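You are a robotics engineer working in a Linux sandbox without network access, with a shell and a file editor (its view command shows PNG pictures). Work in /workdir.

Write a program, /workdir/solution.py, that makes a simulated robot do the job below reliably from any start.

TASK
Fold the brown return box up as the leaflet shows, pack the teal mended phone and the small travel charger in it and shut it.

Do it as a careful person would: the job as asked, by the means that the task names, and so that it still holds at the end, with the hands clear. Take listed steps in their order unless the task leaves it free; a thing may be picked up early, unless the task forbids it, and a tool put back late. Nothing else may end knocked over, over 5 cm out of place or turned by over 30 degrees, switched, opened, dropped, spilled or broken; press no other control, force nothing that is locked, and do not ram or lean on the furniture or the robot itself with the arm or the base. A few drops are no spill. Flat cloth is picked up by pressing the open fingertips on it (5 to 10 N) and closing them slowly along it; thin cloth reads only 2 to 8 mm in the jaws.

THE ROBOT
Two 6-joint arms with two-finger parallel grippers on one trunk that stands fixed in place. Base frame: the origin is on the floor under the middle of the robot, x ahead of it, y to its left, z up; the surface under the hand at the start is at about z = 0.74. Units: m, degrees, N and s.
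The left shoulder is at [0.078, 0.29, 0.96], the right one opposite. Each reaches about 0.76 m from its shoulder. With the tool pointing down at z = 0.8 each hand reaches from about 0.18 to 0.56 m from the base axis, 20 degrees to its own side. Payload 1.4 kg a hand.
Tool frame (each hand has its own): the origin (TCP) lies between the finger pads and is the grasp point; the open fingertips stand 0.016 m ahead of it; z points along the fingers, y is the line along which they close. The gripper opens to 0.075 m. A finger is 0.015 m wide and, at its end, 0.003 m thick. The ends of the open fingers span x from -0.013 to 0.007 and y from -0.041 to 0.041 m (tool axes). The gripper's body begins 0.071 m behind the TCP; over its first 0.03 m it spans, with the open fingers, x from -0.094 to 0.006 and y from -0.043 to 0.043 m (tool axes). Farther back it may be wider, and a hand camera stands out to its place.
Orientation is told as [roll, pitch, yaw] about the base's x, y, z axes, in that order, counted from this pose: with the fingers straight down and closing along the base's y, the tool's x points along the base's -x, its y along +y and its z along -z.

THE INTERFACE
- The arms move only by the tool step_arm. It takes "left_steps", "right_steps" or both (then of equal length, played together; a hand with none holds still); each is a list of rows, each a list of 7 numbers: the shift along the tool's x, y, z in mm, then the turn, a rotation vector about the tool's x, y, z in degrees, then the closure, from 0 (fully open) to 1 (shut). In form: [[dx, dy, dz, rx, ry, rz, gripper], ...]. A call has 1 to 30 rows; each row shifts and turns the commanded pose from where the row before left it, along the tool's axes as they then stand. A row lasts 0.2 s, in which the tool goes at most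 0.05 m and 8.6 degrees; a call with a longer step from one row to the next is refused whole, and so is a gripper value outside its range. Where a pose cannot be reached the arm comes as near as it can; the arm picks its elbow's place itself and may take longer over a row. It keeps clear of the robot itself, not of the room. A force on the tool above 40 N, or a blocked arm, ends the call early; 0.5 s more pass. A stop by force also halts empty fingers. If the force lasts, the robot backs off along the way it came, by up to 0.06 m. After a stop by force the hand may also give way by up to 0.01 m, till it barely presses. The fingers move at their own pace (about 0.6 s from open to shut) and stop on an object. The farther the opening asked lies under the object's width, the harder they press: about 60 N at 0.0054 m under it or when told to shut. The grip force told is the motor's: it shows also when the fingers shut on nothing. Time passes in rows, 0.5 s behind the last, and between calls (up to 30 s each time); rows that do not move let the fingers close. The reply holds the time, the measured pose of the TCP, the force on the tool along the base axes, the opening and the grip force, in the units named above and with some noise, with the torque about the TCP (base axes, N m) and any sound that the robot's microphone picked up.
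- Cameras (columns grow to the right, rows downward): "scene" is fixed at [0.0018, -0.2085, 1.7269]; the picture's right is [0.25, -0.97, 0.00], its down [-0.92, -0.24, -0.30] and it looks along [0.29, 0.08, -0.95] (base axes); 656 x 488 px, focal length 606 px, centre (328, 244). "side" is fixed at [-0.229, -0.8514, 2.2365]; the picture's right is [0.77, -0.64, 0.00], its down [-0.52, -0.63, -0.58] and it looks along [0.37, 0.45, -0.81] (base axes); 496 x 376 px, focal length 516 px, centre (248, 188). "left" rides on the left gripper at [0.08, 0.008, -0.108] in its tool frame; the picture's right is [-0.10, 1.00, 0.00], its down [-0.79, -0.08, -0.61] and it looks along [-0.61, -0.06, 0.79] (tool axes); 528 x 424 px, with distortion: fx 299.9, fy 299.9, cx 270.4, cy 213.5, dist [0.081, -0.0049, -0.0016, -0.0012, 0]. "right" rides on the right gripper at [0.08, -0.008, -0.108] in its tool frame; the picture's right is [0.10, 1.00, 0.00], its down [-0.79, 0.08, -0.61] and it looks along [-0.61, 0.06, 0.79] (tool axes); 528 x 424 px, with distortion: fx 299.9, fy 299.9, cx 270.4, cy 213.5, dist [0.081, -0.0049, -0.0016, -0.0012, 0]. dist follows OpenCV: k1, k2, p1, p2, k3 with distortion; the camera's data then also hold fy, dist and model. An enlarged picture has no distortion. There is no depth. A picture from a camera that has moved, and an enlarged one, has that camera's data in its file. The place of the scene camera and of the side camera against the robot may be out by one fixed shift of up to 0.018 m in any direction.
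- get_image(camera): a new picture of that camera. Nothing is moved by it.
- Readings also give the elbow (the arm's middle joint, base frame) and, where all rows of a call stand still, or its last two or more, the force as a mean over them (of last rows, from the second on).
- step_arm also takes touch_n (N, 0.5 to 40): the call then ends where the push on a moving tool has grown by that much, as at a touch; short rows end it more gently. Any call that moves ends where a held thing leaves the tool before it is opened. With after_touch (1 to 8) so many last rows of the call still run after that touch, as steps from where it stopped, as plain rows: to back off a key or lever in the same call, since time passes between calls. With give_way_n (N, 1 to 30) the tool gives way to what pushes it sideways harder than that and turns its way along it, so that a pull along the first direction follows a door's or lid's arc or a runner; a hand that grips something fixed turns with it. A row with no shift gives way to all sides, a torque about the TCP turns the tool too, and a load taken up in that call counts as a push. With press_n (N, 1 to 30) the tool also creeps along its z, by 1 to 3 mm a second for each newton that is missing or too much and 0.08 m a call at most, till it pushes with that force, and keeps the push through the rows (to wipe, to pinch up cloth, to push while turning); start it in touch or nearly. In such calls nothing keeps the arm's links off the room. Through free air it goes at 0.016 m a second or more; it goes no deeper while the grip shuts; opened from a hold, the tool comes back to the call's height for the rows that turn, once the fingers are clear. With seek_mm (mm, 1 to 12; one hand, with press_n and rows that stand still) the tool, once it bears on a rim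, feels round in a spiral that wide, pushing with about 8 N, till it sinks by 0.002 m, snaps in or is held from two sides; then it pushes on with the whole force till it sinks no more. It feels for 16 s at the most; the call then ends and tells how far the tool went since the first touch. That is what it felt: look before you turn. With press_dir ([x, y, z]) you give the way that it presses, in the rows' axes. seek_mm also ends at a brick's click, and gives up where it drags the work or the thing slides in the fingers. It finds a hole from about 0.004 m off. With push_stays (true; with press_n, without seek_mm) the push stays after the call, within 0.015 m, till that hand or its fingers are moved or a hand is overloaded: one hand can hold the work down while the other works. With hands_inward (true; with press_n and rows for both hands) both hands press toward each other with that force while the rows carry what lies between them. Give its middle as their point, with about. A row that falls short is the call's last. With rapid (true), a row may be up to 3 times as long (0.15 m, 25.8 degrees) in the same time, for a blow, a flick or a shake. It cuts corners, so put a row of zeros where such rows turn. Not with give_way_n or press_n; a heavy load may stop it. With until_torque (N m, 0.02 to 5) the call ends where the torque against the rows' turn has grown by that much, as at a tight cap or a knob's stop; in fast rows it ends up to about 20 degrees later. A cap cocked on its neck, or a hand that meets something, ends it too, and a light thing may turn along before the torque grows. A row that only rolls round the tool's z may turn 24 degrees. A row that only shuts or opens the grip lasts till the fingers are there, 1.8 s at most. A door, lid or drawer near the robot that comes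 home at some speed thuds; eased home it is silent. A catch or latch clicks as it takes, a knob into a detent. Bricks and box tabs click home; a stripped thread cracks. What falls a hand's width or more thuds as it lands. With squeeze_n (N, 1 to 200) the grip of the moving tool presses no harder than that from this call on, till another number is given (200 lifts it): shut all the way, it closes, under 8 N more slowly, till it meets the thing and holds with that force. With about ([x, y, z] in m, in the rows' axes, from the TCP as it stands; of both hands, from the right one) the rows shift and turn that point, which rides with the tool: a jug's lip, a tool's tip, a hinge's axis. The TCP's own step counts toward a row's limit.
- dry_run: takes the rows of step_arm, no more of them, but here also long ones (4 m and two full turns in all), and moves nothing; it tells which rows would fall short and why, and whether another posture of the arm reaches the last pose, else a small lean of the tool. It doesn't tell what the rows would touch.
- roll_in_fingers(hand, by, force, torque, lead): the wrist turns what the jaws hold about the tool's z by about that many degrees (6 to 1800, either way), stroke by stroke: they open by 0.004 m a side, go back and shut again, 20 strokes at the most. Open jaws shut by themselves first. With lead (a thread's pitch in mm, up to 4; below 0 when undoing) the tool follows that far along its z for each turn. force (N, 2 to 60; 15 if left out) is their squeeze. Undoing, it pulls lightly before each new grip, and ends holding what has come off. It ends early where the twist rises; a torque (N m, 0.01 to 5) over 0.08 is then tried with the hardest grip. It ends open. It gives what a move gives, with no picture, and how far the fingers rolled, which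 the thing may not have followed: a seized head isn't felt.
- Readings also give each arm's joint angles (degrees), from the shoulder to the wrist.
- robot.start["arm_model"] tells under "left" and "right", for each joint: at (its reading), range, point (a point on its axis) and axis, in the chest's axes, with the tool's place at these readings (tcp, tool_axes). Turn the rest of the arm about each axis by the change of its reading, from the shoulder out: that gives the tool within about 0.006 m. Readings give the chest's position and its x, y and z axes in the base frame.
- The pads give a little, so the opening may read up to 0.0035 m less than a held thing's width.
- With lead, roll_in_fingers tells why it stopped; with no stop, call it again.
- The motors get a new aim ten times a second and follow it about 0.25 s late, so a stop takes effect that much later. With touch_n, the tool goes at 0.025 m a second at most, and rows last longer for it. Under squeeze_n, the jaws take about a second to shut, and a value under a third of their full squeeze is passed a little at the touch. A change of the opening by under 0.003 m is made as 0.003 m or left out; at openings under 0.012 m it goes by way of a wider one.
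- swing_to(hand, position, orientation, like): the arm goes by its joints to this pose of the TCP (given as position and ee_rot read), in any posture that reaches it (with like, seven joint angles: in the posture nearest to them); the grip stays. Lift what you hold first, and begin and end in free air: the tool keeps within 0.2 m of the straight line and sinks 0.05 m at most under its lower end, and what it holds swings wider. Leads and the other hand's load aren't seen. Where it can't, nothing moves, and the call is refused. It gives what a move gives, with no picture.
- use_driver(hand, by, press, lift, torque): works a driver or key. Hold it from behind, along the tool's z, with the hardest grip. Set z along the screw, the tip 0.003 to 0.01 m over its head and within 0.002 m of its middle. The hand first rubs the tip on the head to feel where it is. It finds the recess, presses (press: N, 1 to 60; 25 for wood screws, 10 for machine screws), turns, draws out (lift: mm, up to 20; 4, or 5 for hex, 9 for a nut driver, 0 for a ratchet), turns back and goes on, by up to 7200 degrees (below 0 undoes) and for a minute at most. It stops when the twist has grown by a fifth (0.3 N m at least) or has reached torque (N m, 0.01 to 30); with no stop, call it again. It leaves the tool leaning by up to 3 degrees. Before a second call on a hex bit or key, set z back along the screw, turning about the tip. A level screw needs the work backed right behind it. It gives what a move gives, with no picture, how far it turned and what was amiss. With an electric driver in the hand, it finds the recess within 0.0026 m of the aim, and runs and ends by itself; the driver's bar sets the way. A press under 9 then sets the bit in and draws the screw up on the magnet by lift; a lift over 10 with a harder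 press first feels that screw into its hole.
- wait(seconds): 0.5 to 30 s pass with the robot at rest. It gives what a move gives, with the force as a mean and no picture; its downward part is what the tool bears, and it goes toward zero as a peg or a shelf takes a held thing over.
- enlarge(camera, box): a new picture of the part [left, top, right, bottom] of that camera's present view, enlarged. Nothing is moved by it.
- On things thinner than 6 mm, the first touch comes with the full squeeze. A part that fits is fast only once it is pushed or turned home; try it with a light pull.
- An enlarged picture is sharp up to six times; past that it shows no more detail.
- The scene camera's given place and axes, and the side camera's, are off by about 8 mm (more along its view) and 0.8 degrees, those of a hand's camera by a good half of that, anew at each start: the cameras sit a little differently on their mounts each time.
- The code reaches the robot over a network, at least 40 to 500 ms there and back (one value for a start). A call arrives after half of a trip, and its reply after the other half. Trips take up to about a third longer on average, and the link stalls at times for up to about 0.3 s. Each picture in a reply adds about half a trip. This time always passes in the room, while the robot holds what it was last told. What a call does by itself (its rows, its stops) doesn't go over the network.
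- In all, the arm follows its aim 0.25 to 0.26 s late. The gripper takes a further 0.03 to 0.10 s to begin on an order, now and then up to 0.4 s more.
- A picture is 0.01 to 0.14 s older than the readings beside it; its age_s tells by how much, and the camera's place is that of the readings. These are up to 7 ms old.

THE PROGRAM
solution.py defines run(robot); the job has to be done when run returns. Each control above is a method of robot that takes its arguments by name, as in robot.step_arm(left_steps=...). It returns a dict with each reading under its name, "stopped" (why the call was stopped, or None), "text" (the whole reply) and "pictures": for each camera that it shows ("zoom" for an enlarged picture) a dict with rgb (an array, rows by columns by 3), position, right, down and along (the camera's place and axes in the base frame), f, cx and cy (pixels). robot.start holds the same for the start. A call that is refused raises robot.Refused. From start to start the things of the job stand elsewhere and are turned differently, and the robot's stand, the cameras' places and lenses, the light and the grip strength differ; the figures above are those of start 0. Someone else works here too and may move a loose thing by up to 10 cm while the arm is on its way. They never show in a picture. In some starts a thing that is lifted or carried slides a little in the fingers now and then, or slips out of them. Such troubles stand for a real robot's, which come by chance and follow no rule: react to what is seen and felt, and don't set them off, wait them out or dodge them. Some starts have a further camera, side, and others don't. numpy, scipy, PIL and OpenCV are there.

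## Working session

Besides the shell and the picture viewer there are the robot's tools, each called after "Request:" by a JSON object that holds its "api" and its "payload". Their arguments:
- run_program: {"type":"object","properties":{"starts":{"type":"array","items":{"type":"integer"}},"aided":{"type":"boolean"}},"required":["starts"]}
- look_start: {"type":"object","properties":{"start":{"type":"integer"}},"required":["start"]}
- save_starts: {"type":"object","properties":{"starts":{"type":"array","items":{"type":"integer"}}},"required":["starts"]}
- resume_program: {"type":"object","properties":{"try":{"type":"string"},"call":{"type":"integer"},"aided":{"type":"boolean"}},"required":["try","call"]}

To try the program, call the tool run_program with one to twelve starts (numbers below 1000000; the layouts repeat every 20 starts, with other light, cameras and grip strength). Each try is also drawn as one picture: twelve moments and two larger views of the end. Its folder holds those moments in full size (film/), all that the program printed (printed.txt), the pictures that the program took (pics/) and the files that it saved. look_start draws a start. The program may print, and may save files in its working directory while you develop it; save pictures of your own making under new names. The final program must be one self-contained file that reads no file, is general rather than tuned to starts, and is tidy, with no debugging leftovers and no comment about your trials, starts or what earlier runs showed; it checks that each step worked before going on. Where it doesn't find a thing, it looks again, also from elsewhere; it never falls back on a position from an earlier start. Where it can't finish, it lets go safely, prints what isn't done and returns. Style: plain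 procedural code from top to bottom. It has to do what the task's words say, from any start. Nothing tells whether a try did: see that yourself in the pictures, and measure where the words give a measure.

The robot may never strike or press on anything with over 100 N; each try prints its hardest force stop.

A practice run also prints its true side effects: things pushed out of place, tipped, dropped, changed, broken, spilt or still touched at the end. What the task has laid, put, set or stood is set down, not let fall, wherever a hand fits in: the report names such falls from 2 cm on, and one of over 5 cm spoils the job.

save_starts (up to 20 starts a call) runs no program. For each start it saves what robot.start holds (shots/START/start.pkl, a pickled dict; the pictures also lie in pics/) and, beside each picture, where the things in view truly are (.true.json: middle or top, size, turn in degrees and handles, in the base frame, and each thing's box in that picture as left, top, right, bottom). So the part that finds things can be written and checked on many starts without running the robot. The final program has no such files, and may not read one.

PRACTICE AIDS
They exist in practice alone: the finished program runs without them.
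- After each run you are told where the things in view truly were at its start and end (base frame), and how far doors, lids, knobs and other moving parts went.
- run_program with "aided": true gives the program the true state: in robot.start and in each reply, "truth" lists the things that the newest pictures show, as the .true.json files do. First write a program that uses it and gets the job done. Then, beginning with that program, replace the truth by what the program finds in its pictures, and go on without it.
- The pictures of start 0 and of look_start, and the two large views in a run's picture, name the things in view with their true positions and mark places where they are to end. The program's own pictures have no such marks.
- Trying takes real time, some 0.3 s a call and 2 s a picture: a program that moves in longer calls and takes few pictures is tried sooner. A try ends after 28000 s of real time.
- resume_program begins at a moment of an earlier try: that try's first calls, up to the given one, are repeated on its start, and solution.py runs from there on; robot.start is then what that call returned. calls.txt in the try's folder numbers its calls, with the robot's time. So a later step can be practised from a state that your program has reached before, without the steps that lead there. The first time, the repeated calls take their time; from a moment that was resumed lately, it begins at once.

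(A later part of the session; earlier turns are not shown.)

```bash
cd /workdir && cat src/b_see.py src/c_box.py
```

```text
# ---------------------------------------------------------------- the blank (mm; u to its right, v toward the lid)

HALF_OUTLINE = [
    (27.5, -145.3), (30.5, -148.3), (60.5, -148.3), (63, -145.3), (75.8, -145.3), (78.7, -107.7), (79, -102),
    (83.3, -102), (83.3, -68), (82, -62), (82.5, -59), (84.8, -59), (84.8, -109.3), (109.3, -109.3), (119, -89.5),
    (119, -59), (121, -59), (121, 59), (119, 59), (119, 85), (109, 105), (85, 105), (85, 59), (82, 59), (82, 102),
    (78.3, 102), (78.3, 107.3), (83.5, 108.2), (88.3, 111.3), (96.3, 119.5), (102.5, 129), (108.4, 141),
    (108.4, 195.5), (78.3, 208), (78.3, 215), (72.3, 215.5), (60.5, 245.3)]
OUTLINE = np.array(HALF_OUTLINE + [(-u, v) for u, v in HALF_OUTLINE[::-1]]) / 1000


def edge_samples(polygon, step, shortest):
    """Points along a polygon's longer edges, with the outward normals."""
    turn = np.sign(cv2.contourArea(polygon.astype(np.float32), True))
    points, normals = [], []
    for a, b in zip(polygon, np.roll(polygon, -1, 0)):
        length = norm(b - a)
        if length >= shortest:
            n = max(1, int((length - 0.003) / step))
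            for t in (np.arange(n) + 0.5) / n:
                points.append(a + (b - a) * (0.0015 + t * (length - 0.003)) / length)
                normals.append(turn * np.array([b[1] - a[1], a[0] - b[0]]) / length)
    return np.array(points), np.array(normals)


def lying(x, y, yaw):
    return frame(rz(yaw), (x, y, BOARD_Z + CARD / 2))


# ---------------------------------------------------------------- cameras

def camera_frame(picture):
    u, _, v = np.linalg.svd(np.stack([picture["right"], picture["down"], picture["along"]], 1))
    return frame(u @ v, picture["position"])


def pixels(picture, X):
    """Where points given in the camera's own axes fall in the picture."""
    depth = np.maximum(X[..., 2], 1e-3)
    x, y = X[..., 0] / depth, X[..., 1] / depth
    if picture.get("dist") is not None:
        k1, k2, p1, p2, k3 = picture["dist"]
        r2 = np.minimum(x * x + y * y, 4)
        k = 1 + r2 * (k1 + r2 * (k2 + r2 * k3))
        x, y = x * k + 2 * p1 * x * y + p2 * (r2 + 2 * x * x), y * k + p1 * (r2 + 2 * y * y) + 2 * p2 * x * y
    return np.stack([picture["cx"] + picture["f"] * x, picture["cy"] + picture.get("fy", picture["f"]) * y], -1)


def project(picture, X):
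    return pixels(picture, carry(inv(picture["pose"]), X))


def hand_camera(hand, q, side, fix=None):
    fix = S[hand]["fix"] if fix is None else fix
    return true_tip(hand, q, side, fix) @ S[hand]["mount"] @ nudge(fix[12:18])


def look(camera):
    picture = dict(S["robot"].get_image(camera=camera)["pictures"][camera])
    if camera in HANDS:
        picture.update(hand=camera, q=S[camera]["q"], side=play_side(camera), width=S[camera]["width"])
        picture["pose"] = hand_camera(camera, picture["q"], picture["side"])
    else:
        picture["pose"] = camera_frame(picture) @ nudge(S["scene_fix"])
    picture["hidden"] = robot_mask(picture)
    return picture


def look_closely(points):
    """An enlarged part of the scene camera's view that holds these points."""
    view = S["scene"]
    spots = project(view, points)
    middle, half = (spots.max(0) + spots.min(0)) / 2, (spots.max(0) - spots.min(0)) / 2 + 8
    size = np.array(view["rgb"].shape[1::-1])
    half = size * np.clip((half / size).max(), 1 / 12, 0.5)
    middle = np.clip(middle, half, size - half)
    box = [int(v) for v in (*(middle - half), *(middle + half))]
    picture = dict(S["robot"].enlarge(camera="scene", box=box)["pictures"]["zoom"])
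    picture["pose"] = camera_frame(picture) @ nudge(S["scene_fix"])
    picture["hidden"] = robot_mask(picture)
    return picture


def corners(xs, ys, zs):
    return np.array([(x, y, z) for x in xs for y in ys for z in zs]) / 1000


BODY = [corners((-80, 75), (-130, 130), (1480,)), corners((-90, 170), (-450, 450), (860,))]     # the robot's head and shelf


def hand_shapes(width):
    """Convex pieces of a gripper, in the axes of its fingertips."""
    shapes = []
    for s in (-1, 1):
        half = width * 500
        cuts = [corners((back, 7), (s * half, s * (half + thick)), (-depth,))
                for depth, back, thick in ((0, -6, 2.5), (29, -32, 8), (52, -55, 18), (77, -98, 28), (90, -98, 28))]
        shapes += [np.vstack(pair) for pair in zip(cuts, cuts[1:])]
    return shapes + [corners((-98, 10), (-48 - width * 100, 48 + width * 100), (-82, -112))]


def arm_shapes(hand):
    """Convex pieces of a whole arm as it stands, in the base frame."""
    T = tip(hand)
    shapes = [carry(T, s) for s in hand_shapes(S[hand]["width"])]
    shapes += [carry(T, corners((-80, -8), (-36, 36), (-110, -165))), carry(T, corners((-20, 80), (-2, 18), (-117, -133))),
               carry(T, corners((72, 112), (-20, 24), (-106, -146)))]
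    joints = links(hand, S[hand]["q"])[:4]
    ball = np.vstack([corners((-577, 577), (-577, 577), (-577, 577)), np.eye(3), -np.eye(3)])
    for a, b, radius in zip(joints, joints[1:], (0.06, 0.055, 0.065)):
        shapes.append(np.vstack([a + ball * radius, b + ball * radius]))
    return shapes


def robot_mask(picture):
    """The part of a picture that the robot may cover."""
    mask = np.zeros(picture["rgb"].shape[:2], np.uint8)
    for hand in HANDS:
        shapes = arm_shapes(hand)
        for shape in shapes[:9] if picture.get("hand") == hand else shapes:
            X = carry(inv(picture["pose"]), shape)
            if (X[:, 2] > 0.01).sum() > 2:
                spots = np.clip(pixels(picture, X[X[:, 2] > 0.01]), -5000, 5000)
                cv2.fillConvexPoly(mask, cv2.convexHull(spots.astype(np.int32)), 1)
    grow = 9 if S["calibrated"] else 31
    return cv2.dilate(mask, np.ones((grow, grow), np.uint8)) > 0


def sample(image, spots):
    spots = spots.astype(np.float32)
    return cv2.remap(image, spots[..., 0], spots[..., 1], cv2.INTER_LINEAR, borderValue=(np.nan,) * 3)


def brownness(picture):
    rgb = cv2.GaussianBlur(picture["rgb"].astype(np.float32), (0, 0), 0.7)
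    return rgb[..., 0] - rgb[..., 2]


def steepest_fall(image, spots, normals, reach):
    """How far along each normal the image falls most steeply, and by how much."""
    steps = np.arange(-reach - 1, reach + 1.01, 0.5)
    profile = sample(image, spots[:, None] + steps[None, :, None] * normals[:, None])
    fall = profile[:, :-4] - profile[:, 4:]
    seen = np.isfinite(fall[:, fall.shape[1] // 2])
    fall = np.nan_to_num(fall)
    i, k = np.arange(len(fall)), np.clip(fall.argmax(1), 1, fall.shape[1] - 2)
    a, b, c = fall[i, k - 1], fall[i, k], fall[i, k + 1]
    return steps[2:-2][k] + 0.5 * np.clip(0.5 * (a - c) / np.minimum(a - 2 * b + c, -1e-6), -1, 1), b * seen


def from_above(picture, image, xs, ys, z):
    """The image as a map of the plane at height z: rows along x, columns along y."""
    x, y = np.meshgrid(xs, ys, indexing="ij")
    X = carry(inv(picture["pose"]), np.stack([x, y, np.full_like(x, z)], -1))
    spots = pixels(picture, X)
    spots[X[..., 2] < 0.02] = -9
    return sample(image, spots)


def warmth(picture):
    rgb = cv2.GaussianBlur(picture["rgb"].astype(np.float32), (0, 0), 0.8)
    return (rgb[..., 0] - rgb[..., 2]) / (rgb[..., 0] + rgb[..., 2] + 10)


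def search_blank(picture):
    """The best match of the blank's outline on the table, and how clearly it stands out."""
    cell, half = 0.005, 56
    xs, ys = np.arange(-0.1, 1.0, cell), np.arange(-0.5, 0.75, cell)
    image = warmth(picture)
    image[picture["hidden"]] = np.nan
    view = from_above(picture, image, xs, ys, BOARD_Z + CARD)
    known = np.isfinite(view).astype(np.float32)
    view = np.nan_to_num(view)
    best = (-1, None)
    for yaw in np.arange(0, 360, 5) * DEG:
        inside = np.zeros((2 * half + 1,) * 2, np.uint8)
        cv2.fillPoly(inside, [np.int32(((OUTLINE @ rz(yaw)[:2, :2].T)[:, ::-1] / cell + half) * 16)], 1, shift=4)
        around = cv2.dilate(inside, np.ones((9, 9), np.uint8)) - inside
        rim = inside - cv2.erode(inside, np.ones((9, 9), np.uint8))
        means = []
        for part in (rim, around):
            part = (part / part.sum()).astype(np.float32)
            share = cv2.matchTemplate(known, part, cv2.TM_CCORR)
            means.append(cv2.matchTemplate(view, part, cv2.TM_CCORR) / np.maximum(share, 0.01))
        score = (means[0] - means[1]) * np.sqrt(np.clip(share, 0, 1)) * (share > 0.4)
        i, j = np.unravel_index(score.argmax(), score.shape)
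        if score[i, j] > best[0]:
            best = (score[i, j], lying(xs[i + half], ys[j + half], yaw))
    return best


def aim_roughly(picture, image, pose, points, normals):
    """Turn the camera, and move it along its view, so that the blank's outline best parts the card from what lies around it."""
    turns = Rotation.from_rotvec(corners(range(-10, 11), range(-10, 11), range(-6, 7, 2)) * 1000 * DEG).as_matrix()
    best = (-np.inf, pose)
    for nearer in (0, 0.015, -0.015, 0.03, -0.03, 0.045):
        T = shifted(pose, -unit(pose[:3, 3]) * nearer)
        inner, outer = (carry(T, np.c_[points, 0 * points[:, 0]] + s * normals) @ turns.transpose(0, 2, 1) for s in (-0.004, 0.004))
        fall = sample(image, pixels(picture, inner)) - sample(image, pixels(picture, outer))
        scores = np.nansum(fall, 1) / (np.isfinite(fall).sum(1) + 40)
        if scores.max() > best[0]:
            best = (scores.max(), frame(turns[scores.argmax()]) @ T)
    return best[1]


def fit_blank(picture, guess):
    """The flat blank's pose in the camera's axes, by its outline, with the weight that it deserves."""
    points, normals = edge_samples(OUTLINE, 0.003, 0.008)
    keep = (np.abs(np.abs(points[:, 0]) - 0.0835) > 0.0035) | (np.abs(points[:, 1]) > 0.11)
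    points, normals = points[keep], np.c_[normals[keep], np.zeros(keep.sum())]
    image = brownness(picture)
    image[picture["hidden"]] = np.nan
    pose = inv(picture["pose"]) @ guess
    if "hand" in picture:
        pose = aim_roughly(picture, image, pose, points[::2], normals[::2])
    first = pose
    for reach in (24, 16, 16, 12, 8, 5, 3, 3) if "hand" in picture else (30, 20, 10, 5, 3, 3):
        facing = ((inv(pose)[:2, 3] - points) * normals[:, :2]).sum(1) > 0
        X = np.c_[points, np.where(facing, -CARD / 2, CARD / 2)]
        spots = pixels(picture, carry(pose, X))
        along = pixels(picture, carry(pose, X + np.cross(UP, normals) * 0.001)) - spots
        across = along[:, ::-1] * (1, -1) / np.maximum(np.linalg.norm(along, axis=1), 1e-9)[:, None]
        across *= np.sign((across * (pixels(picture, carry(pose, X + normals * 0.001)) - spots)).sum(1))[:, None]
        offset, fall = steepest_fall(image, spots, across, reach)
        good = (fall > 8) & (carry(pose, X)[:, 2] > 0.02)
        if good.sum() < 40:
            return None
        X, across, found = X[good], across[good], (spots + offset[:, None] * across)[good]
        for _ in range(4):
            misses = [((pixels(picture, carry(pose @ nudge(x), X)) - found) * across).sum(1)
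                      for x in np.vstack([np.zeros(6), np.eye(6) * 1e-5])]
            miss, J = misses[0], (np.array(misses[1:]) - misses[0]).T / 1e-5
            weight = 1 / (1 + (miss / max(0.5, reach / 6)) ** 2) ** (2 if reach < 8 else 1)
            H = J.T @ (J * weight[:, None])
            prior = np.diag([1e3, 1e3, 1e3, 1e3, 1e3, 1e2]) * reach ** 2
            moved = inv(first) @ pose
            pull = prior @ np.r_[moved[:3, 3], rotvec(moved[:3, :3])]
            pose = pose @ nudge(-np.linalg.solve(H + prior, J.T @ (weight * miss) + pull))
    close = np.abs(miss) < 1
    if close.sum() < 50 or close.mean() < 0.7:
        return None
    return pose, np.linalg.inv(H + np.eye(6))


def find_edge(picture, image, T, along, across, slopes, least):
    """The line along T's x at which the board gives way to the bright table on its +y side: a frame on it, or None."""
    view = from_above({**picture, "pose": inv(T) @ picture["pose"]}, image, along, across, 0)
    dark = np.maximum(np.roll(view, 12, 1), np.roll(view, 30, 1)) < 0.25
    rise = np.clip(np.nan_to_num(np.roll(view, -3, 1) - np.roll(view, 3, 1)), 0, 0.4) * (dark & (np.roll(view, -8, 1) > 0.2))
    rows = np.arange(len(along))
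    lines = np.vstack([np.arange(30, len(across) - 10)[:, None] + np.int32(np.round(slope * along * 1000)) for slope in slopes])
    lines = np.clip(lines, 8, len(across) - 9)
    scores = rise[rows, lines].sum(1)
    if scores.max() < least:
        return None
    columns = lines[scores.argmax()]
    near = rise[rows[:, None], columns[:, None] + np.arange(-7, 8)] ** 2
    good = near.max(1) > 0.4 * np.percentile(near.max(1)[near.max(1) > 0], 70)
    found = (across[columns] + near @ np.arange(-7, 8) / np.maximum(near.sum(1), 1e-9) / 1000)[good]
    dx, dy, x, y = cv2.fitLine(np.float32(np.c_[along[good], found] * 1000), cv2.DIST_WELSCH, 1.0, 0.01, 0.001).ravel()
    slope = np.clip(dy / dx, min(slopes), max(slopes))
    return T @ frame(rz(np.arctan(slope)), (0, (y - x * slope) / 1000, 0))


def find_board(picture):
    """A frame on the board's left edge at about x = 0.4, whose y points off the board, and the x at which the board begins.
    A near edge that the robot hides is too near to matter."""
    image = np.log(cv2.GaussianBlur(picture["rgb"].astype(np.float32).sum(2), (0, 0), 0.7) + 10)
    blank = np.zeros(image.shape, np.uint8)
    cv2.fillPoly(blank, [np.int32(project(picture, carry(S["box"], np.c_[OUTLINE, 0 * OUTLINE[:, 0]])))], 1)
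    image[picture["hidden"] | (cv2.dilate(blank, np.ones((11, 11), np.uint8)) > 0)] = np.nan
    image -= np.nanpercentile(from_above(picture, image, np.arange(0.38, 0.52, 0.004), np.arange(-0.25, 0.12, 0.004), BOARD_Z), 35)
    slopes, first = np.arange(-0.16, 0.16, 0.004), -0.15
    start = frame(p=(0.4, 0, BOARD_Z))
    near = find_edge(picture, image, start @ frame(rz(90 * DEG)), np.arange(-0.33, 0.15, 0.004), np.arange(-0.08, 0.26, 0.001), slopes, 14)
    if near is not None:
        start = start @ frame(rz(yaw_of(near) - 90 * DEG))
        slopes, first = np.arange(-2, 3) * 0.004, (inv(start) @ near)[0, 3]
    edge = find_edge(picture, image, start, np.arange(first, first + 0.55, 0.004), np.arange(0.07, 0.46, 0.001), slopes, 3)
    if edge is None:
        return None, None
    return edge @ frame(p=(0.4 - edge[0, 3], 0, 0)), edge[0, 3] + first


def find_apexes(picture):
    """The corners of the two open fingertips, where they show against something bright."""
    image = cv2.GaussianBlur(picture["rgb"][..., 0].astype(np.float32), (0, 0), 0.7)
    found = []
    for s in (-1, 1):
        T = inv(S[picture["hand"]]["mount"])
        guess = pixels(picture, carry(T, np.array([APEX * (1, s, 1), APEX * (1, s, 1) + (0, s * 0.0044, -0.024)])))
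        x, y = guess[0].astype(int)
        patch = image[y - 50:y + 60, x - 45:x + 45]
        low, high = np.percentile(patch, [4, 60])
        dark = (patch < (low + high) / 2).astype(np.uint8)
        count, labels = cv2.connectedComponents(cv2.morphologyEx(dark, cv2.MORPH_OPEN, np.ones((4, 4), np.uint8)))
        finger = labels == np.bincount(labels[-1], minlength=count + 1)[1:].argmax() + 1
        rows, columns = np.nonzero(finger)
        if high < 2 * low or not len(rows) or not 10 < rows.min() < 90 or finger[rows.min() + 6].sum() > 22:
            return None
        top = np.array([columns[rows <= rows.min() + 1].mean() + x - 45, rows.min() + y - 50.0])
        down = unit(guess[1] - guess[0])
        out = s * np.array([down[1], -down[0]])
        edge = top + np.arange(7, 26)[:, None] * down
        offset, fall = steepest_fall(-image, edge, np.tile(out, (len(edge), 1)), 6)
        slope, side = np.polyfit(np.arange(7, 26), offset, 1)
        end, fall_end = steepest_fall(-image, top + (side - np.arange(2, 4.1))[:, None] * out, np.tile(-down, (3, 1)), 4)
        if min(fall.min(), fall_end.min()) < 0.2 * (high - low) or abs(slope) > 0.15:
            return None
        found.append(top + side * out - end.mean() * down)
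    return np.array(found)


# ---------------------------------------------------------------- calibration

APEX = np.array([0.005, 0.0406, -0.0003])      # outer corner of an open fingertip on the camera's side
# Per arm: joint zeros, shift and tilt of its foot, shift and turn of its camera on the mount.
FIX_GUESS = np.r_[np.zeros(10), -1.0 * DEG, np.zeros(7)]
FIX_SPREAD = np.r_[np.array([1, 1, 1, 3, 3, 3]) * DEG, [0.005] * 3, np.array([0.2, 0.3, 0.05]) * DEG,
                   [0.006] * 3, [0.4 * DEG] * 3]
SCENE_SPREAD = np.r_[[0.012] * 3, [0.8 * DEG] * 3]
VIEW_NOISE = np.diag(np.r_[[0.0005] * 3, [0.1 * DEG] * 3] ** 2)


def use_view(picture):
    """Add a picture of the flat blank to what the calibration goes by."""
    fit = fit_blank(picture, S["box"])
    if fit is None:
        return False
    hand = picture.get("hand")
    view = dict(seen=fit[0], weight=np.linalg.cholesky(np.linalg.inv(fit[1] + VIEW_NOISE)).T, spell=len(S["spells"]) - 1)
    if hand:
        S[hand]["views"].append(dict(view, q=picture["q"], side=picture["side"]))
        apexes = find_apexes(picture) if picture["width"] > 0.074 else None
        if apexes is not None:
            S[hand]["apexes"].append(apexes)
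            S[hand]["lens"] = {k: picture[k] for k in ("f", "fy", "cx", "cy", "dist") if k in picture}
    else:
        S["scene_views"].append(dict(view, pose=camera_frame(picture)))
    return True


def calibrate():
    """Find the errors of both arms and of the cameras, and the blank's places, that explain all views best."""
    def unpack(x):
        fixes = {hand: FIX_GUESS + FIX_SPREAD * x[18 * i:18 * i + 18] for i, hand in enumerate(HANDS)}
        return fixes, SCENE_SPREAD * x[36:42], [lying(*p) for p in x[42:].reshape(-1, 3) * 0.01]

    def misfit(view, camera, box):
        D = inv(view["seen"]) @ inv(camera) @ box
        return view["weight"] @ np.r_[D[:3, 3], cv2.Rodrigues(D[:3, :3])[0].ravel()]

    def misfits(x):
        fixes, scene, boxes = unpack(x)
        out = [misfit(v, v["pose"] @ nudge(scene), boxes[v["spell"]]) for v in S["scene_views"]]
        for hand in HANDS:
            out += [misfit(v, hand_camera(hand, v["q"], v["side"], fixes[hand]), boxes[v["spell"]]) for v in S[hand]["views"]]
            if S[hand]["apexes"]:
                X = carry(inv(S[hand]["mount"] @ nudge(fixes[hand][12:])), [APEX * (1, -1, 1), APEX])
                out.append((pixels(S[hand]["lens"], X) - np.median(S[hand]["apexes"], 0)).ravel() / 0.4)
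        return np.concatenate(out + [x[:42]])

    start = np.r_[S["errors"], np.ravel([(*T[:2, 3], yaw_of(T)) for T in S["spells"]]) * 100]
    result = least_squares(misfits, start, loss="soft_l1", f_scale=2.0, xtol=1e-5, ftol=1e-4, max_nfev=25)
    fixes, S["scene_fix"], S["spells"] = unpack(result.x)
    S["errors"], S["box"] = result.x[:42], S["spells"][-1]
    S["scene"]["pose"] = camera_frame(S["scene"]) @ nudge(S["scene_fix"])
    for hand in HANDS:
        S[hand]["fix"] = fixes[hand]
        for view in S[hand]["views"]:
            view["miss"] = np.abs(misfit(view, hand_camera(hand, view["q"], view["side"]), S["spells"][view["spell"]])).max()


def review(hand, pictures):
    """Fit a hand's pictures once more with what they have taught, and leave out those that contradict the rest."""
    calibrate()
    views = S[hand]["views"] = []
    for picture in pictures:
        use_view(dict(picture, pose=hand_camera(hand, picture["q"], picture["side"])))
    calibrate()
    while views and max(view["miss"] for view in views) > 5:
        views.pop(np.argmax([view["miss"] for view in views]))
        calibrate()


def viewpoint(hand, target, R, distance):
    """The fingertips' pose from which the hand camera has the target just ahead of the fingers."""
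    return frame(R, target - R @ (S[hand]["mount"][:3, 3] + distance * unit([-0.38, 0, 0.92])))


def park(hand):
    return frame(tool(-UP, [-1, 0, 0]), (0.22, 0.46 if hand == "left" else -0.46, 0.96))


# ---------------------------------------------------------------- the folding box

# Each panel's parent, the middle of its crease (mm) and the way in which it lies from there.
CREASES = {"front": ("base", (0, -61.6), (0, -1)), "top": ("front", (0, -100.7), (0, -1)), "inner": ("top", (0, -107.7), (0, -1)),
           "back": ("base", (0, 61.6), (0, 1)), "lid": ("back", (0, 100.5), (0, 1)), "flap": ("lid", (0, 213.6), (0, 1))}
SIDES = {"left": -1, "right": 1}
for side, s in SIDES.items():
    CREASES[side + " side"] = ("base", (s * 81.5, 0), (s, 0))
    CREASES[side + " front ear"] = (side + " side", (s * 101.9, -58.1), (0, -1))
    CREASES[side + " back ear"] = (side + " side", (s * 101.9, 58.1), (0, 1))
    CREASES[side + " wing"] = ("lid", (s * 77, 160), (s, 0))


def other(side):
    return "left" if side == "right" else "right"


def flat_crease(name):
    _, middle, way = CREASES[name]
    return frame(rz(np.arctan2(way[1], way[0])), (middle[0] / 1000, middle[1] / 1000, 0))


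def placed(name, box=None, angles=None):
    """The move that takes a panel from the flat blank's axes to where it is in the room."""
    box, angles = S["box"] if box is None else box, S["angles"] if angles is None else angles
    if name == "base":
        return box
    return crease(name, box, angles) @ frame(ry(-angles[name] * DEG)) @ inv(flat_crease(name))


def crease(name, box=None, angles=None):
    """A crease's frame: x where its panel would lie unfolded, y along it, z toward the inside of the box."""
    return placed(CREASES[name][0], box, angles) @ flat_crease(name)


def spot(u, v, z=0.0):
    return carry(S["box"], np.array([u, v, z]) / 1000)


def heading(v):
    return np.arctan2(v[1], v[0]) / DEG
```

```bash
cd /workdir && cat src/d_move.py src/e_cal.py
```

```text
# ---------------------------------------------------------------- ways of touching

def finger_corners(depth):
    """Corners of the shut fingers, from their end back to this depth (m)."""
    return np.vstack([corners((-6 - 0.9 * d, 6), (-2.3 - 0.18 * d, 2.3 + 0.18 * d), (-d,)) for d in (0, depth * 1000)])


def touching(R, point, way, depth=0.0):
    """The pose in which the shut fingers, coming along this way, just reach the plane through the point."""
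    return frame(R, point - way * ((finger_corners(depth) @ R.T @ way).max() - 0.0007))


def drawn_back(T, distance):
    return T @ frame(p=(0, 0, -distance))


def least_slack(hand, poses):
    return min(slack(hand, T) for T in poses)


def is_clear(hand, poses):
    """Whether the arm can take these poses without meeting the robot's body or the other arm."""
    keys = [poses[i] for i in np.unique(np.linspace(0, len(poses) - 1, 14).astype(int))]
    way = list(np.linspace(S[hand]["aim"], joints_in_range(hand, above(keys[0], 0.16)), 7)) + [joints_for(hand, T) for T in keys]
    rows = [rows_between(hand, a, b, 1, S[hand]["grip"])[0] for a, b in zip(way, way[1:])]
    text = S["robot"].dry_run(**{hand + "_steps": rows})["text"]
    if max(short_rows(text), default=0) > 6: print("[" + re.findall(r"fall short.*?: (.*?);", text)[0][-14:] + "]", end=" ")  # dev
    return max(short_rows(text), default=0) <= 6


def first_clear(hand, plans, enough, least):
    """The first of these lists of poses that keeps the joints well off their ends, else the one that comes nearest."""
    rated = sorted(((min(least_slack(hand, poses), enough), poses) for poses in plans), key=lambda pair: -pair[0])
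    return next((poses for margin, poses in rated if margin > least and is_clear(hand, poses)), None)


def best_of(hand, plans, enough=6):
    poses = first_clear(hand, plans, enough, -1)
    if poses is None:
        raise GiveUp(f"the {hand} hand cannot reach its work")
    return poses


def travel(hand, *stations, grip=None):
    """Go through free air; the wrist turns joint by joint, so that it stays within its range."""
    poses, last = [], tip(hand)
    for T in stations:
        a, b = joints_in_range(hand, last), joints_in_range(hand, T)
        n = int(max(np.abs(b - a).max() / (7 * DEG), norm(T[:3, 3] - last[:3, 3]) / 0.035)) + 1
        for t in np.arange(1, n + 1) / n:
            P = true_tip(hand, a + t * (b - a))
            poses.append(shifted(P, UP * max(0, last[2, 3] + t * (T[2, 3] - last[2, 3]) - P[2, 3])))
        last = T
    follow(hand, poses, grip=grip)


def above(T, height):
    return shifted(T, UP * max(0, BOARD_Z + height - T[2, 3]))


def come_to(hand, T, grip, height=0.09, within=0.0015):
    """Rise, cross over and come down on T."""
    go(hand, above(tip(hand), height))
    travel(hand, above(T, height), grip=grip)
    go(hand, T, pace=0.02, within=within)


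def withdraw(hand, grip=None):
    go(hand, above(tip(hand), 0.16))
    travel(hand, park(hand), grip=grip)
    swing(hand, park(hand))


def pin(hand, point, leans, force=18, brace=(0, 0, 0)):
    """Hold the card down at this point with the shut fingers, braced against a sideways push that is to come."""
    poses = best_of(hand, ([shifted(touching(R, point, -UP), UP * z) for z in (0.008, 0, 0.07)] for R in leans))
    come_to(hand, poses[0], 1.0, 0.07, 0.002)
    forces = np.r_[0, 0, 0, np.linspace(2, force, 6)]
    way = [between(poses[0], poses[1], min(1, (i + 1) / 3)) for i in range(len(forces))]
    press_on(hand, way, [(np.multiply(brace, f / force) - UP * f, None) for f in forces])


def unpin(hand, away=UP * 0.02):
    T = tip(hand)
    ease_off(hand, [shifted(T, UP * z) for z in (0.001, 0.001, 0.002, 0.003)])
    go(hand, shifted(T, away), pace=0.01)


def turn_by_force(hand, poses, pushes, more, most, drift=lambda: np.zeros(3), hinge=None):
    """Turn a panel with pushes that grow till the crease yields; the path waits for the fingertip.
    Each push is a force and its point; drift tells how far the card has crept. A fingertip that strays from the hinge
    bears toward it. Returns by how much the pushes were raised."""
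    points = np.array([point for _, point in pushes])
    own, reached = carry(inv(poses[0]), points[0]), -1
    while more <= most:
        crept = drift()
        i = np.linalg.norm(points + crept - carry(tip(hand), own), axis=1).argmin()
        if S.get("trace") in HANDS: print(i, round(more, 1), end=" "); trace(hand, poses[i])  # dev
        if S.get("trace") == "polar": polar(hand, S["H"], f"{i} {more:.1f} " + str(np.int32(np.round(((tip(hand) - poses[i])[:3, 3] - crept) @ S["H"][:3, :3] * 1000))) + str(np.int32(np.round(crept @ S["H"][:3, :2] * 1000))))  # dev
        if i == len(poses) - 1:
            print("f", round(more, 1), end=" ")  # dev
            return more
        more, reached = more + 0.7 * (i <= reached), max(i, reached)
        ahead = np.minimum([i + 1, i + 2], len(poses) - 1)
        T = shifted(poses[ahead[1]], crept)
        bearing = np.zeros(3)
        if hinge is not None:
            planned, now = (carry(inv(hinge), point) * (1, 0, 1) for point in (points[i], carry(tip(hand), own) - crept))
            bearing = -hinge[:3, :3] @ unit(now) * np.clip(400 * (norm(now) - norm(planned) - 0.001), 0, 2.5)
        follow(hand, [between(tip(hand), T, 0.5), T],
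               [(force + unit(force) * more + bearing, point + crept) for force, point in (pushes[k] for k in ahead)])
    raise GiveUp("a crease does not yield")


def arc(H, R, angles, radii, along=0.0, depth=0.0):
    """Poses of the shut fingers against a panel's outer face as it turns about the crease H, and the face's normals."""
    poses, normals = [], []
    for angle, radius in zip(angles, np.broadcast_to(radii, len(angles))):
        P = H @ frame(ry(-angle * DEG))
        poses.append(touching(R, carry(P, (radius, along, -CARD / 2)), P[:3, 2], depth))
        normals.append(P[:3, 2])
    return poses, normals


def panel_way(H, R, length, peak, righting, along=0.0, rest=41):
    """Poses and pushes that turn a panel of this length from its rest up to the peak. The hand begins with the axes R and
    rights itself as the panel rises, so that the panel's edge rides on the fingers for as long as it can. Once the tips take
    over, they also bear down, so as not to slide off the edge."""
    poses, pushes = [], []
    for angle in np.linspace(rest - 8, peak, int((peak - rest + 8) / 5)):
        turn = np.clip(angle - 30, 0, righting)
        radius = length * np.interp(angle - righting, (35, 90), (0.56, 0.62))
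        (T,), _ = arc(H, rot(-H[:3, 1] * turn * DEG) @ R, [angle], radius, along, length - radius)
        torque = np.interp(angle, (rest - 8, 1.6 * rest, 150), (0.01, 0.095, 0.11))
        ahead = np.interp(angle, (max(righting + 45, 85), max(righting + 60, 105), 140, 170), (5, 18, 18, 0))
        poses.append(T)
        pushes.append((H[:3, :3] @ ry(-(angle + ahead) * DEG) @ UP * torque / np.interp(angle - turn, (45, 60), (length, radius)), T[:3, 3]))
    return poses, pushes


def fold_panel(hand, name, H, R, length, peak, along=0.0):
    """Fold a panel whose edge lies on this hand's shut fingers, while the other hand pins the card beside it.
    A first stroke breaks the crease; the second goes far past the mark, since the card springs back."""
    pinned = tip(other(hand))
    S["H"] = H  # dev

    def drift():
        return H[:3, 0] * ((tip(other(hand)) - pinned)[:3, 3] @ H[:3, 0])

    if S["angles"][name] < 33:
        first = carry(inv(H), tip(hand)[:3, 3])[0]
        angles = np.arange(8, 66, 5)
        poses, normals = arc(H, R, angles, np.interp(angles, (8, 50), (first, length - 0.012)), along)
        pushes = [(3.5 * unit(n - H[:3, 0] * np.interp(a, (20, 60), (0.3, 0))), T[:3, 3]) for a, n, T in zip(angles, normals, poses)]
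        turn_by_force(hand, poses, pushes, 0, 10, drift)
        peek("broken", hand)  # dev
        ease_off(hand, line(tip(hand), drawn_back(tip(hand), 0.04), 0.006))
        low = [touching(R, carry(H, (length + out, along, z)) + drift(), -UP) for out, z in ((0.03, 0.02), (0.012, 0.003), (-0.008, 0.002))]
        go(hand, shifted(tip(hand), H[:3, 0] * 0.02), *low[:2], pace=0.012)
        go(hand, low[2], pace=0.006)
    for righting in (58, 50, 42, 28, 14, 0):
        poses, pushes = panel_way(H, R, length, peak, righting, along, np.clip(S["angles"][name], 41, 80))
        if least_slack(hand, poses) > 3 and is_clear(hand, [shifted(T, -H[:3, 0] * 0.02) for T in poses]):
            break
    go(hand, shifted(poses[0], drift()), pace=0.01, within=0.003)
    print("r", righting, end=" ")  # dev
    expect({name: 0.53 * peak}, (name,))
    turn_by_force(hand, poses, pushes, 0, 9.2, drift, H)
    print("c", round(drift() @ H[:3, 0] * 1000), end=" ")  # dev
    peek("peak", hand)  # dev
    T = frame(poses[-1][:3, :3], carry(H, (0, along, length + 0.008)) + drift())
    ease_off(hand, line(tip(hand), T, 0.004))
    go(hand, shifted(T, UP * 0.02 + H[:3, 0] * 0.03), pace=0.01)


def leans_of(hand, way, tilts):
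    """Tool axes that lean toward this heading with the fingers closing that way, or turned a little from it."""
    return [leaning(way + off, tilt, way + off + (90 if hand == "left" else -90))
            for tilt in tilts for off in (0, -15, 15, -28)]


def opening(hand):
    """How far a hand has to open to come free: card that is not locked yet springs after the fingers."""
    width = S[hand]["width"]
    if width < 0.001:
        return 0.0
    return width + 0.014 if "front" in S["caught"] and S[hand]["grip"] == 1 else max(width + 0.014, 0.055)


def clear_hands():
    """Take the load off both hands, let go of the box and park them; the hand that pins it goes last."""
    busy = [hand for hand in HANDS if S[hand]["astray"] or norm((tip(hand) - park(hand))[:3, 3]) > 0.03]
    busy.sort(key=lambda hand: norm(S[hand]["load"]))
    letting_go = (lambda hand: ease_off(hand, [tip(hand)] * 2),
                  lambda hand: set_grip(hand, closure(opening(hand)), squeeze_n=200),
                  lambda hand: go(hand, drawn_back(tip(hand), 0.075), pace=0.012),
                  lambda hand: go(hand, shifted(above(tip(hand), 0.12), (max(0, 0.03 - camera_room(tip(hand))), 0, 0)), pace=0.015))
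    parking = (withdraw, lambda hand: swing(hand, park(hand)))
    for hand, step in [*itertools.product(busy, letting_go), *itertools.product(busy, parking)]:
        try:
            step(hand)
        except (GiveUp, S["robot"].Refused):
            continue


def expect(angles, *groups):
    """Note the angles that a step should leave behind, and which creases have to be searched for afterwards."""
    S["angles"].update(angles)
    S["touched"] += groups or [(name,) for name in angles]


def look_at_box(states, margin):
    X = np.vstack([slab_corners(panel_moves(state)).reshape(-1, 3) for state in states])
    return read_card(look_closely(np.vstack([X + d for d in corners((-margin, margin), (-margin, margin), (0,))])))


def overlooking(hand, point):
    """A pose from which the hand camera looks down on this point."""
    way = heading(point - ARM_FOOT[hand])
    views = [viewpoint(hand, point, leaning(way + 180, tilt, way + 180), 0.34) for tilt in (0, 10, 20, 30, 40)]
    return max(views, key=lambda T: min(slack(hand, T), 8))


def look_from_above(state, hand):
    T = overlooking(hand, slab_corners(panel_moves(state)).mean((0, 1)))
    travel(hand, T, grip=0.0)
    follow(hand, [T] * 2)
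    picture = read_card(look(hand))
    withdraw(hand)
    return picture


def observe(before):
    """Find the box as the last step should have left it, or as it was before; look farther and from elsewhere if need be."""
    guesses, helpers = [box_state(), before], []
    for margin, hand in ((25, None), (150, None), (25, "left"), (150, None), (25, "right")):
        picture = look_at_box(guesses, margin)
        if hand and (helpers or outline_match(picture, guesses[0])[0] < 0.9 or outline_match(picture, guesses[0])[1] < 0.7):
            helpers = [look_from_above(guesses[0], hand)]
        turns = range(-24, 25, 3) if margin < 100 else range(-90, 91, 5)
        pictures = [picture] + helpers * (margin < 100)
        states = [fit_state(pictures, shift_roughly(picture, guess, turns), S["touched"]) for guess in guesses]
        state = max(states, key=lambda state: agreement(pictures, state) + 40 * (state is states[0]))
        match, seen = outline_match(picture, state)
        report(pictures, state, match, seen)  # dev
        if margin < 100 and match > (0.8 if hand == "right" else 0.87) and (seen > 0.7 or helpers):
            S["box"] = lying(state["x"] / 1000, state["y"] / 1000, state["yaw"] * DEG)
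            S["angles"], S["touched"] = {name: state[name] for name in CREASES}, []
            return
        guesses = [{**guess, "x": state["x"], "y": state["y"], "yaw": state["yaw"]} for guess in [state] + guesses[:1]]
        if margin > 100:
            S["touched"] += [(name,) for name in CREASES if S["angles"][name] > 0 and name not in S["caught"] and (name,) not in S["touched"]]
    raise Unfinished("the box is not to be made out")


def until(what, done, step, tries=5):
    """Do a step and look at the outcome, again where it has not worked."""
    for _ in range(tries):
        if done():
            return
        before = box_state()
        S["before"] = before  # dev
        try:
            step()
        except (GiveUp, S["robot"].Refused) as trouble:
            print(f"Could not {what} this time: {trouble}")
            clear_hands()
        S["what"] = "".join(what.split()[-2:])  # dev
        observe(before)
        ckpt(str(S["robot"].n))  # dev
    if not done():
        raise Unfinished(f"could not {what}")


# ---------------------------------------------------------------- getting one's bearings

# Views of the blank for a hand camera: the hand's pitch, roll and turn (degrees), and the distance.
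SURVEY = [(5, 0, 0, .36), (0, 0, 60, .3), (25, 25, 50, .26), (30, 0, 0, .2), (25, -25, -50, .26), (0, 0, -60, .28), (0, 0, 0, .22)]


def look_at_blank():
    return look_closely(carry(S["box"], np.c_[OUTLINE * 1.1, 0 * OUTLINE[:, 0]]))


def find_blank():
    for _ in range(3):
        S["scene"] = look("scene")
        _, S["box"] = search_blank(S["scene"])
        S["spells"].append(S["box"])
        if use_view(look_at_blank()):
            calibrate()
            return
        S["spells"].pop()
    raise Unfinished("the flat box is not to be seen")


def blank_has_stayed():
    fit = fit_blank(look_at_blank(), S["box"])
    if fit is None:
        return False
    moved = inv(S["scene_views"][-1]["seen"]) @ fit[0]
    shift = S["scene_views"][-1]["pose"][:3, :3] @ (fit[0] - S["scene_views"][-1]["seen"])[:3, 3]
    sight = unit(S["box"][:3, 3] - S["scene"]["pose"][:3, 3])
    return norm(np.cross(shift, sight)) < 0.002 and abs(yaw_of(moved)) < 1 * DEG


def survey(hand):
    middle = carry(S["box"], (0, 0.02, 0))
    way = np.arctan2(*(middle - ARM_FOOT[hand])[1::-1])
    pictures = []
    for pitch, roll, turn, distance in SURVEY:
        turns = (rz(way) @ ry(-(pitch + more) * DEG) @ rx(roll * DEG) @ POINT_DOWN @ rz(turn * DEG) for more in range(0, 40, 5))
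        T = next((T for T in (viewpoint(hand, middle, R, distance) for R in turns) if slack(hand, T) > 3), None)
        if T is not None:
            a, b = S[hand]["aim"], joints_for(hand, T)
            send({hand: list(np.linspace(a, b, int(np.abs(b - a).max() / (6 * DEG)) + 2)[1:]) + [b] * 2})
            pictures.append(look(hand))
            if use_view(pictures[-1]) and len(S[hand]["views"]) < 3:
                calibrate()
    go(hand, shifted(tip(hand), UP * 0.08), park(hand))
    review(hand, pictures)


def get_bearings():
    """Find the blank and the board's edge, and calibrate both arms on views of the blank."""
    for hand in HANDS:
        swing(hand, park(hand))
    find_blank()
    for hand in HANDS * 3:
        if not S[hand]["views"]:
            try:
                survey(hand)
            except GiveUp:
                S[hand]["views"] = []
                clear_hands()
            if len(S[hand]["views"]) < 4 or not blank_has_stayed():
                print("   again", hand, len(S[hand]["views"]))  # dev
                S[hand]["views"] = []
                find_blank()
    if not all(S[hand]["views"] for hand in HANDS):
        raise Unfinished("a hand's camera does not show the box")
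    calibrate()
    S["calibrated"] = True
    S["edge"], S["near"] = find_board(S["scene"])
    if S["edge"] is None:
        S["edge"], S["near"] = find_board(look_closely(corners((250, 750), (-100, 400), (1000 * BOARD_Z,))))
    if S["edge"] is None:
        raise Unfinished("the board's edge is not to be seen")
    print("cal", [(len(S[h]["views"]), len(S[h]["apexes"])) for h in HANDS], "edge", S["edge"][1, 3].round(3), round(yaw_of(S["edge"]) / DEG), S["near"].__round__(3))  # dev
```

```bash
cd /workdir && cat src/h_things.py src/i_run.py
```

```text
# ---------------------------------------------------------------- the phone and the charger

SIZES = {"phone": np.array([0.112, 0.046, 0.017]), "charger": np.array([0.045, 0.032, 0.023])}     # the charger without its prongs
BERTHS = {"phone": 0.025, "charger": -0.022}       # where each lies in the box, toward the lid from its middle
BITES = {"phone": 0.004, "charger": 0.012}           # how high above their undersides the fingertips take them


def blobs(name, picture):
    """Patches on the table that look like the thing, as (misfit, pose on the board)."""
    rgb = np.log(cv2.GaussianBlur(picture["rgb"].astype(np.float32), (0, 0), 0.7) + 6)
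    image = rgb[..., 1] - rgb[..., 0] if name == "phone" else rgb.min(2)
    image[picture["hidden"]] = np.nan
    size = SIZES[name]
    xs, ys = np.arange(0.1, 0.8, 0.001), np.arange(-0.55, 0.5, 0.001)
    view = np.min([from_above(picture, image, xs, ys, BOARD_Z + share * size[2]) for share in ((0.3, 0.9) if name == "phone" else (0.8,))], 0)
    if not np.isfinite(view).any():
        return
    if name == "phone":
        levels, tidying = np.nanpercentile(view, 80) + np.array([-0.2, -0.12, -0.05, 0.035, 0.06, 0.1, 0.17, 0.3]), cv2.MORPH_CLOSE
    else:
        levels, tidying = np.arange(3.9, 5.5, 0.12), cv2.MORPH_OPEN
    for level in levels:
        mask = cv2.morphologyEx(np.uint8(view > level), tidying, np.ones((9, 9), np.uint8))
        for contour in cv2.findContours(mask, cv2.RETR_LIST, cv2.CHAIN_APPROX_SIMPLE)[0]:
            (column, row), sides, angle = cv2.minAreaRect(contour)
            off = np.abs(np.sort(sides)[::-1] - size[:2] * 1000 - 2)
            filled = cv2.contourArea(cv2.convexHull(contour) if name == "phone" else contour) / (sides[0] * sides[1] + 1)
            if off.max() < 16 and filled > 0.75 and cv2.contourArea(contour, True) < 0:
                yaw = (90 - angle if sides[0] > sides[1] else -angle) * DEG
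                pose = frame(rz(yaw), (xs[0] + row / 1000, ys[0] + column / 1000, BOARD_Z))
                ring = sample(view, cv2.boxPoints(((column, row), (sides[0] + 18, sides[1] + 18), angle))[None])
                core = sample(view, cv2.boxPoints(((column, row), (sides[0] - 14, sides[1] - 14), angle))[None])
                contrast = np.nanmin(core) - np.nanmax(ring) if name == "charger" and np.isfinite(ring).any() else 1
                yield off.sum() / 20 + 3 * (1 - filled) - min(contrast, 1), pose


def find_thing(name, pictures, near=None):
    """The thing's pose, or None; where it is expected near a place, patches far from there count less."""
    found = [(misfit + (0 if near is None else 6 * norm((pose - near)[:2, 3]) - 0.25), pose)
             for picture in pictures for misfit, pose in blobs(name, picture)]
    found.sort(key=lambda pair: pair[0])
    if name == "charger" and "phone" in S:
        found = [pair for pair in found if (np.abs(inv(S["phone"]) @ pair[1])[:2, 3] > SIZES["phone"][:2] / 2).any()]
    S["dbg"] = found  # dev
    if found and found[0][0] < 0.45:
        pose = found[0][1]
        return shifted(pose, UP * CARD * (np.abs(inv(S["box"]) @ pose)[:2, 3] < (0.08, 0.06)).all())


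def locate(name, near):
    """Look for a thing with the scene camera, and from above with the right hand where that fails."""
    pictures = [look_closely(corners((-260, 260), (-240, 240), (0,)) + (x, y, BOARD_Z)) for x, y in ((0.42, -0.17), (0.38, 0.1))]
    for hint in (near, None):
        pose = find_thing(name, pictures, hint)
        if pose is not None:
            return pose
    for x, y in [S["box"][:2, 3]] * bool(S["caught"]) + [(0.32, -0.25), (0.48, -0.25), (0.46, -0.05), (0.32, 0.0)]:
        travel("right", overlooking("right", np.array([x, y, BOARD_Z])), grip=0.0)
        pose = find_thing(name, [look("right")])
        if pose is not None:
            withdraw("right")
            return pose
    raise GiveUp(f"the {name} is not to be seen")


def locate_things():
    for name in SIZES:
        S[name] = locate(name, S.get(name))


def berth(name):
    return S["box"] @ frame(p=(0, BERTHS[name], CARD / 2))


def is_packed(name):
    """Whether the thing lies in the box, clear of where the lid's wings and flap come down."""
    u, v, _ = carry(inv(S["box"]) @ S[name], corners((-500, 500), (-500, 500), (0,)) * SIZES[name]).T
    return np.abs(u).max() < 0.072 and v.min() > -0.053 and v.max() < 0.06


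def carrying_plans(name):
    """Ways to take a thing across its width and set it in its berth: over it, on it, before the box, over the berth, in it."""
    for tilt in (0, 12, -10, 24, 33):
        for ends in ((0, 0), (180, 0), (0, 180), (180, 180)):
            hold = frame(leaning(0, tilt, 0), (0, 0, BITES[name] + 0.005 * abs(np.sin(tilt * DEG))))
            take, put = (T @ frame(rz(end * DEG)) @ hold for T, end in zip((S[name], berth(name)), ends))
            before = shifted(put, S["box"][:3, 1] * (-0.075 - SIZES[name][1] / 2 - BERTHS[name]))
            yield [shifted(take, UP * 0.075), take, shifted(before, UP * 0.04), shifted(put, UP * 0.052), put]


def free_spot(name):
    """The nearest place on the board that is well within the right hand's reach, off the box's way and away from the other thing."""
    others = [S[thing][:2, 3] for thing in SIZES if thing != name and thing in S]
    spots = itertools.product(np.linspace(max(0.3, S["near"] + 0.05), 0.45, 6), np.linspace(-0.14, max(-0.26, S["edge"][1, 3] - 0.52), 5))
    return min(map(np.array, spots), key=lambda p: norm(p - S[name][:2, 3]) + sum(9 * max(0, 0.12 - norm(p - q)) for q in others))


def shifting_plans(name):
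    """Holds, askew if need be, on a thing that lies in the way or out of reach: over it, on it, and on a free spot."""
    shift = np.r_[free_spot(name) - S[name][:2, 3], 0]
    for twist, roll, tilt, end in itertools.product((0, 18, -18), (0, 11, -11), (0, 15, -12, 30, -22, 42), (0, 180)):
        height = max(BITES[name], 0.002 + 0.033 * abs(np.sin(roll * DEG))) + 0.005 * abs(np.sin(tilt * DEG))
        hold = S[name] @ frame(rz((end + twist) * DEG) @ rx(roll * DEG) @ leaning(0, tilt, 0), (0, 0, height))
        yield [shifted(hold, UP * 0.06), hold, shifted(hold, shift)]


def topple_phone():
    """The phone stands on its edge between the fingers: push it over, toward the middle of the board."""
    T = tip("right")
    way = T[:3, 1] * np.sign(T[:2, 1] @ (free_spot("phone") - T[:2, 3]))
    set_grip("right", 0.0, squeeze_n=200)
    go("right", above(T, 0.038), shifted(above(T, 0.038), way * 0.055), pace=0.008)


def take(name, plans):
    """Close in on a thing until the hand camera shows it where it is expected, and grip it; returns the rest of the way."""
    width = SIZES[name][1]
    height = 0.06
    for _ in range(6):
        hold = best_of("right", plans(name), 8)[1]
        over = shifted(hold, UP * height + hold[:3, 0] * height * SIZES[name][0] * 4)
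        come_to("right", over, closure(width + 0.028), 0.1 * (height > 0.05), height / 15)
        last, picture = S[name], look("right")
        keep(f"{S['robot'].n}_{name}", picture)  # dev
        seen = find_thing(name, [picture], last)
        if seen is None and norm(last[:2, 3] - S["missed"]) > 0.025:
            S["missed"] = last[:2, 3]
            raise GiveUp(f"the {name} is not where it was")
        S[name] = last if seen is None else seen
        moved = norm((S[name] - last)[:2, 3])
        if moved > 0.006: print(name, height, (S[name] - last)[:3, 3] * 1000, round(S["dbg"][0][0], 2))  # dev
        if height < 0.05 and moved < 0.004:
            break
        height = 0.06 if moved > 0.02 else 0.03
    plan = best_of("right", plans(name), 8)
    go("right", plan[1], pace=0.01, within=0.002)
    peek("taking", "right")  # dev
    if (tip("right") - plan[1])[2, 3] > 0.005:
        raise GiveUp(f"a finger has come down on the {name}")
    set_grip("right", 1.0, rows=6, squeeze_n=35)
    peek("taken", "right")  # dev
    if not 0.6 * width < S["right"]["width"] < width + (0.004 if plans is carrying_plans else 0.012):
        if name == "phone" and 0.012 < S["right"]["width"] < 0.02:
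            topple_phone()
        raise GiveUp(f"the {name} is not in the fingers")
    return plan[2:]


def set_down(T):
    follow("right", [shifted(T, UP * z) for z in (0.003, 0.001, 0, 0)], downward((0, 1, 2, 2)), rest=2)
    peek("down", "right")  # dev
    set_grip("right", closure(S["right"]["width"] + 0.006), squeeze_n=200)
    go("right", drawn_back(tip("right"), 0.05), pace=0.01)
    withdraw("right")


def shift_thing(name):
    end, = take(name, shifting_plans)
    go("right", shifted(tip("right"), UP * 0.04), shifted(end, UP * 0.04), pace=0.015, within=0.003)
    go("right", shifted(end, UP * 0.005), pace=0.01)
    set_down(end)
    S[name] = locate(name, end)


def pack(name):
    for _ in range(3):
        if first_clear("right", carrying_plans(name), 8, 2) is None:
            shift_thing(name)
        else:
            break
    before, over, put = take(name, carrying_plans)
    taken = tip("right")
    try:
        if (np.abs(inv(S["box"]) @ S[name])[:2, 3] > (0.1, 0.08)).any():
            go("right", shifted(taken, UP * 0.043), pace=0.012)
            travel("right", before)
        go("right", above(tip("right"), over[2, 3] - BOARD_Z), pace=0.012, within=0.002)
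        peek("held", "right")  # dev
        travel("right", over)
        settle("right", within=0.0015)
        go("right", shifted(put, UP * 0.005), pace=0.01, within=0.0015)
    except GiveUp as trouble:
        if "left the tool" not in str(trouble):
            come_to("right", shifted(taken, UP * 0.005), None, 0.07)
            set_down(taken)
        raise
    set_down(put)
    S[name] = locate(name, put)


# ---------------------------------------------------------------- the job

def bent(name, least):
    return lambda: S["angles"][name] >= least


def inner_side():
    """The side that lies on the board while the blank lies along its left edge."""
    return "right" if yaw_of(S["box"]) < 0 else "left"


def is_by_edge(goal):
    off = inv(goal) @ S["box"]
    return abs(off[0, 3]) < 0.017 and abs(off[1, 3]) < 0.03 and abs(yaw_of(off)) < 10 * DEG


def lay_by_edge():
    goal = side_station(inner_side())
    move = slide_box if max(S["angles"][side + " side"] for side in SIDES) > 45 else drag_by_slot
    until("lay the blank by the board's edge", lambda: is_by_edge(goal), lambda: move(goal))


def first_side():
    if S["angles"][inner_side() + " side"] < 20:
        lay_by_edge()
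    raise_inner_side(inner_side())


def second_side():
    side = other(inner_side())
    if S["angles"][side + " side"] < 20 and carry(inv(S["edge"]), crease(side + " side")[:3, 3])[1] < -0.015:
        lay_by_edge()
    if S["angles"][side + " side"] > 20 and S["box"][1, 3] > 0.21:
        bring_box(shifted(S["box"], S["edge"][:3, 1] * (0.18 - S["box"][1, 3])), 0.02, 10)
    raise_outer_side(side)


def front_station():
    return station(0, 0.385, 0.05, max(0.072, S["edge"][1, 3] - 0.17))


def in_the_way():
    """The loose things that lie where the right hand has to come under the box's front."""
    places = {name: carry(inv(front_station()), S[name][:3, 3]) for name in SIZES if name in S}
    return [name for name, (u, v, _) in places.items() if u < 0.06 and v > -0.26]


def make_room():
    locate_things()
    for name in in_the_way():
        shift_thing(name)


def ears():
    bring_box(front_station(), 0.02, 8)
    fold_ears()


def front():
    make_room()
    bring_box(front_station(), 0.015, 5)
    fold_front()


def back():
    bring_box(station(0, 0.345, 0.045, max(0.175, S["edge"][1, 3] - 0.09)), 0.015, 6)
    raise_back()


def flap():
    bring_box(station(0, 0.345, 0.045, max(0.18, S["edge"][1, 3] - 0.09)), 0.02, 10)
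    crease_flat("flap", "left", 0.102, 0, (0, -12, -24), 116)


def wing(side):
    """The lid points toward the robot; where it juts over the board's near edge, the hands work nearer to the tray."""
    beyond = min(0.195, 0.56 - S["near"])
    bring_box(station(90 - yaw_of(S["edge"]) / DEG, 0.48, beyond, np.clip(S["edge"][1, 3] - 0.14, 0.13, 0.17)), 0.014, 5)
    nearer = np.clip(S["near"] + 0.185 - 0.4 - carry(inv(S["edge"]), S["box"][:3, 3])[0], 0, 0.018)
    crease_flat(side + " wing", other(side), 0.114 - nearer, 0.006 - nearer, (0, -4 * SIDES[side]), 168)


def unpacked():
    return [name for name in SIZES if not is_packed(name)]


def pack_next():
    bring_box(lid_station(), 0.02, 8)
    locate_things()
    if unpacked():
        pack(unpacked()[0])
        locate_things()


def lid():
    bring_box(lid_station(), 0.02, 8)
    shut_lid()


STEPS = [
    ("make room for the box", lambda: "charger" in S and not in_the_way(), make_room),
    ("raise the first side", lambda: S["angles"][inner_side() + " side"] > 60, first_side),
    ("raise the second side", lambda: S["angles"][other(inner_side()) + " side"] > 66, second_side),
    ("fold in the ears", lambda: not open_ears(), ears),
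    ("fold the front wall", bent("front", 84), front),
    ("press home the tabs", lambda: "front" in S["caught"], press_front_again),
    ("raise the back wall", lambda: S["angles"]["back"] + min(S["angles"]["lid"] / 2, 10) > 29, back),
    ("fold the lid's flap", bent("flap", 39), flap),
    ("fold the left wing", bent("left wing", 78), lambda: wing("left")),
    ("fold the right wing", bent("right wing", 78), lambda: wing("right")),
    ("pack the phone", lambda: is_packed("phone"), pack_next),
    ("pack the charger", lambda: not unpacked(), pack_next),
    ("shut the lid", lambda: S["angles"]["back"] + S["angles"]["lid"] > 173, lid)]


def run(robot):
    robot = Counted(robot)  # dev
    begin(robot)
    steps = list(STEPS)
    try:
        get_bearings()
        setup()  # dev
        while steps:
            S["trace"] = S.get("traces", {}).get(steps[0][0])  # dev
            until(*steps[0])
            steps.pop(0)
        print("The box is folded, packed and shut.")
    except (GiveUp, Unfinished, robot.Refused) as trouble:
        clear_hands()
        print(f"Stopped: {trouble}. Not done: {', '.join(what for what, _, _ in steps)}.")
```

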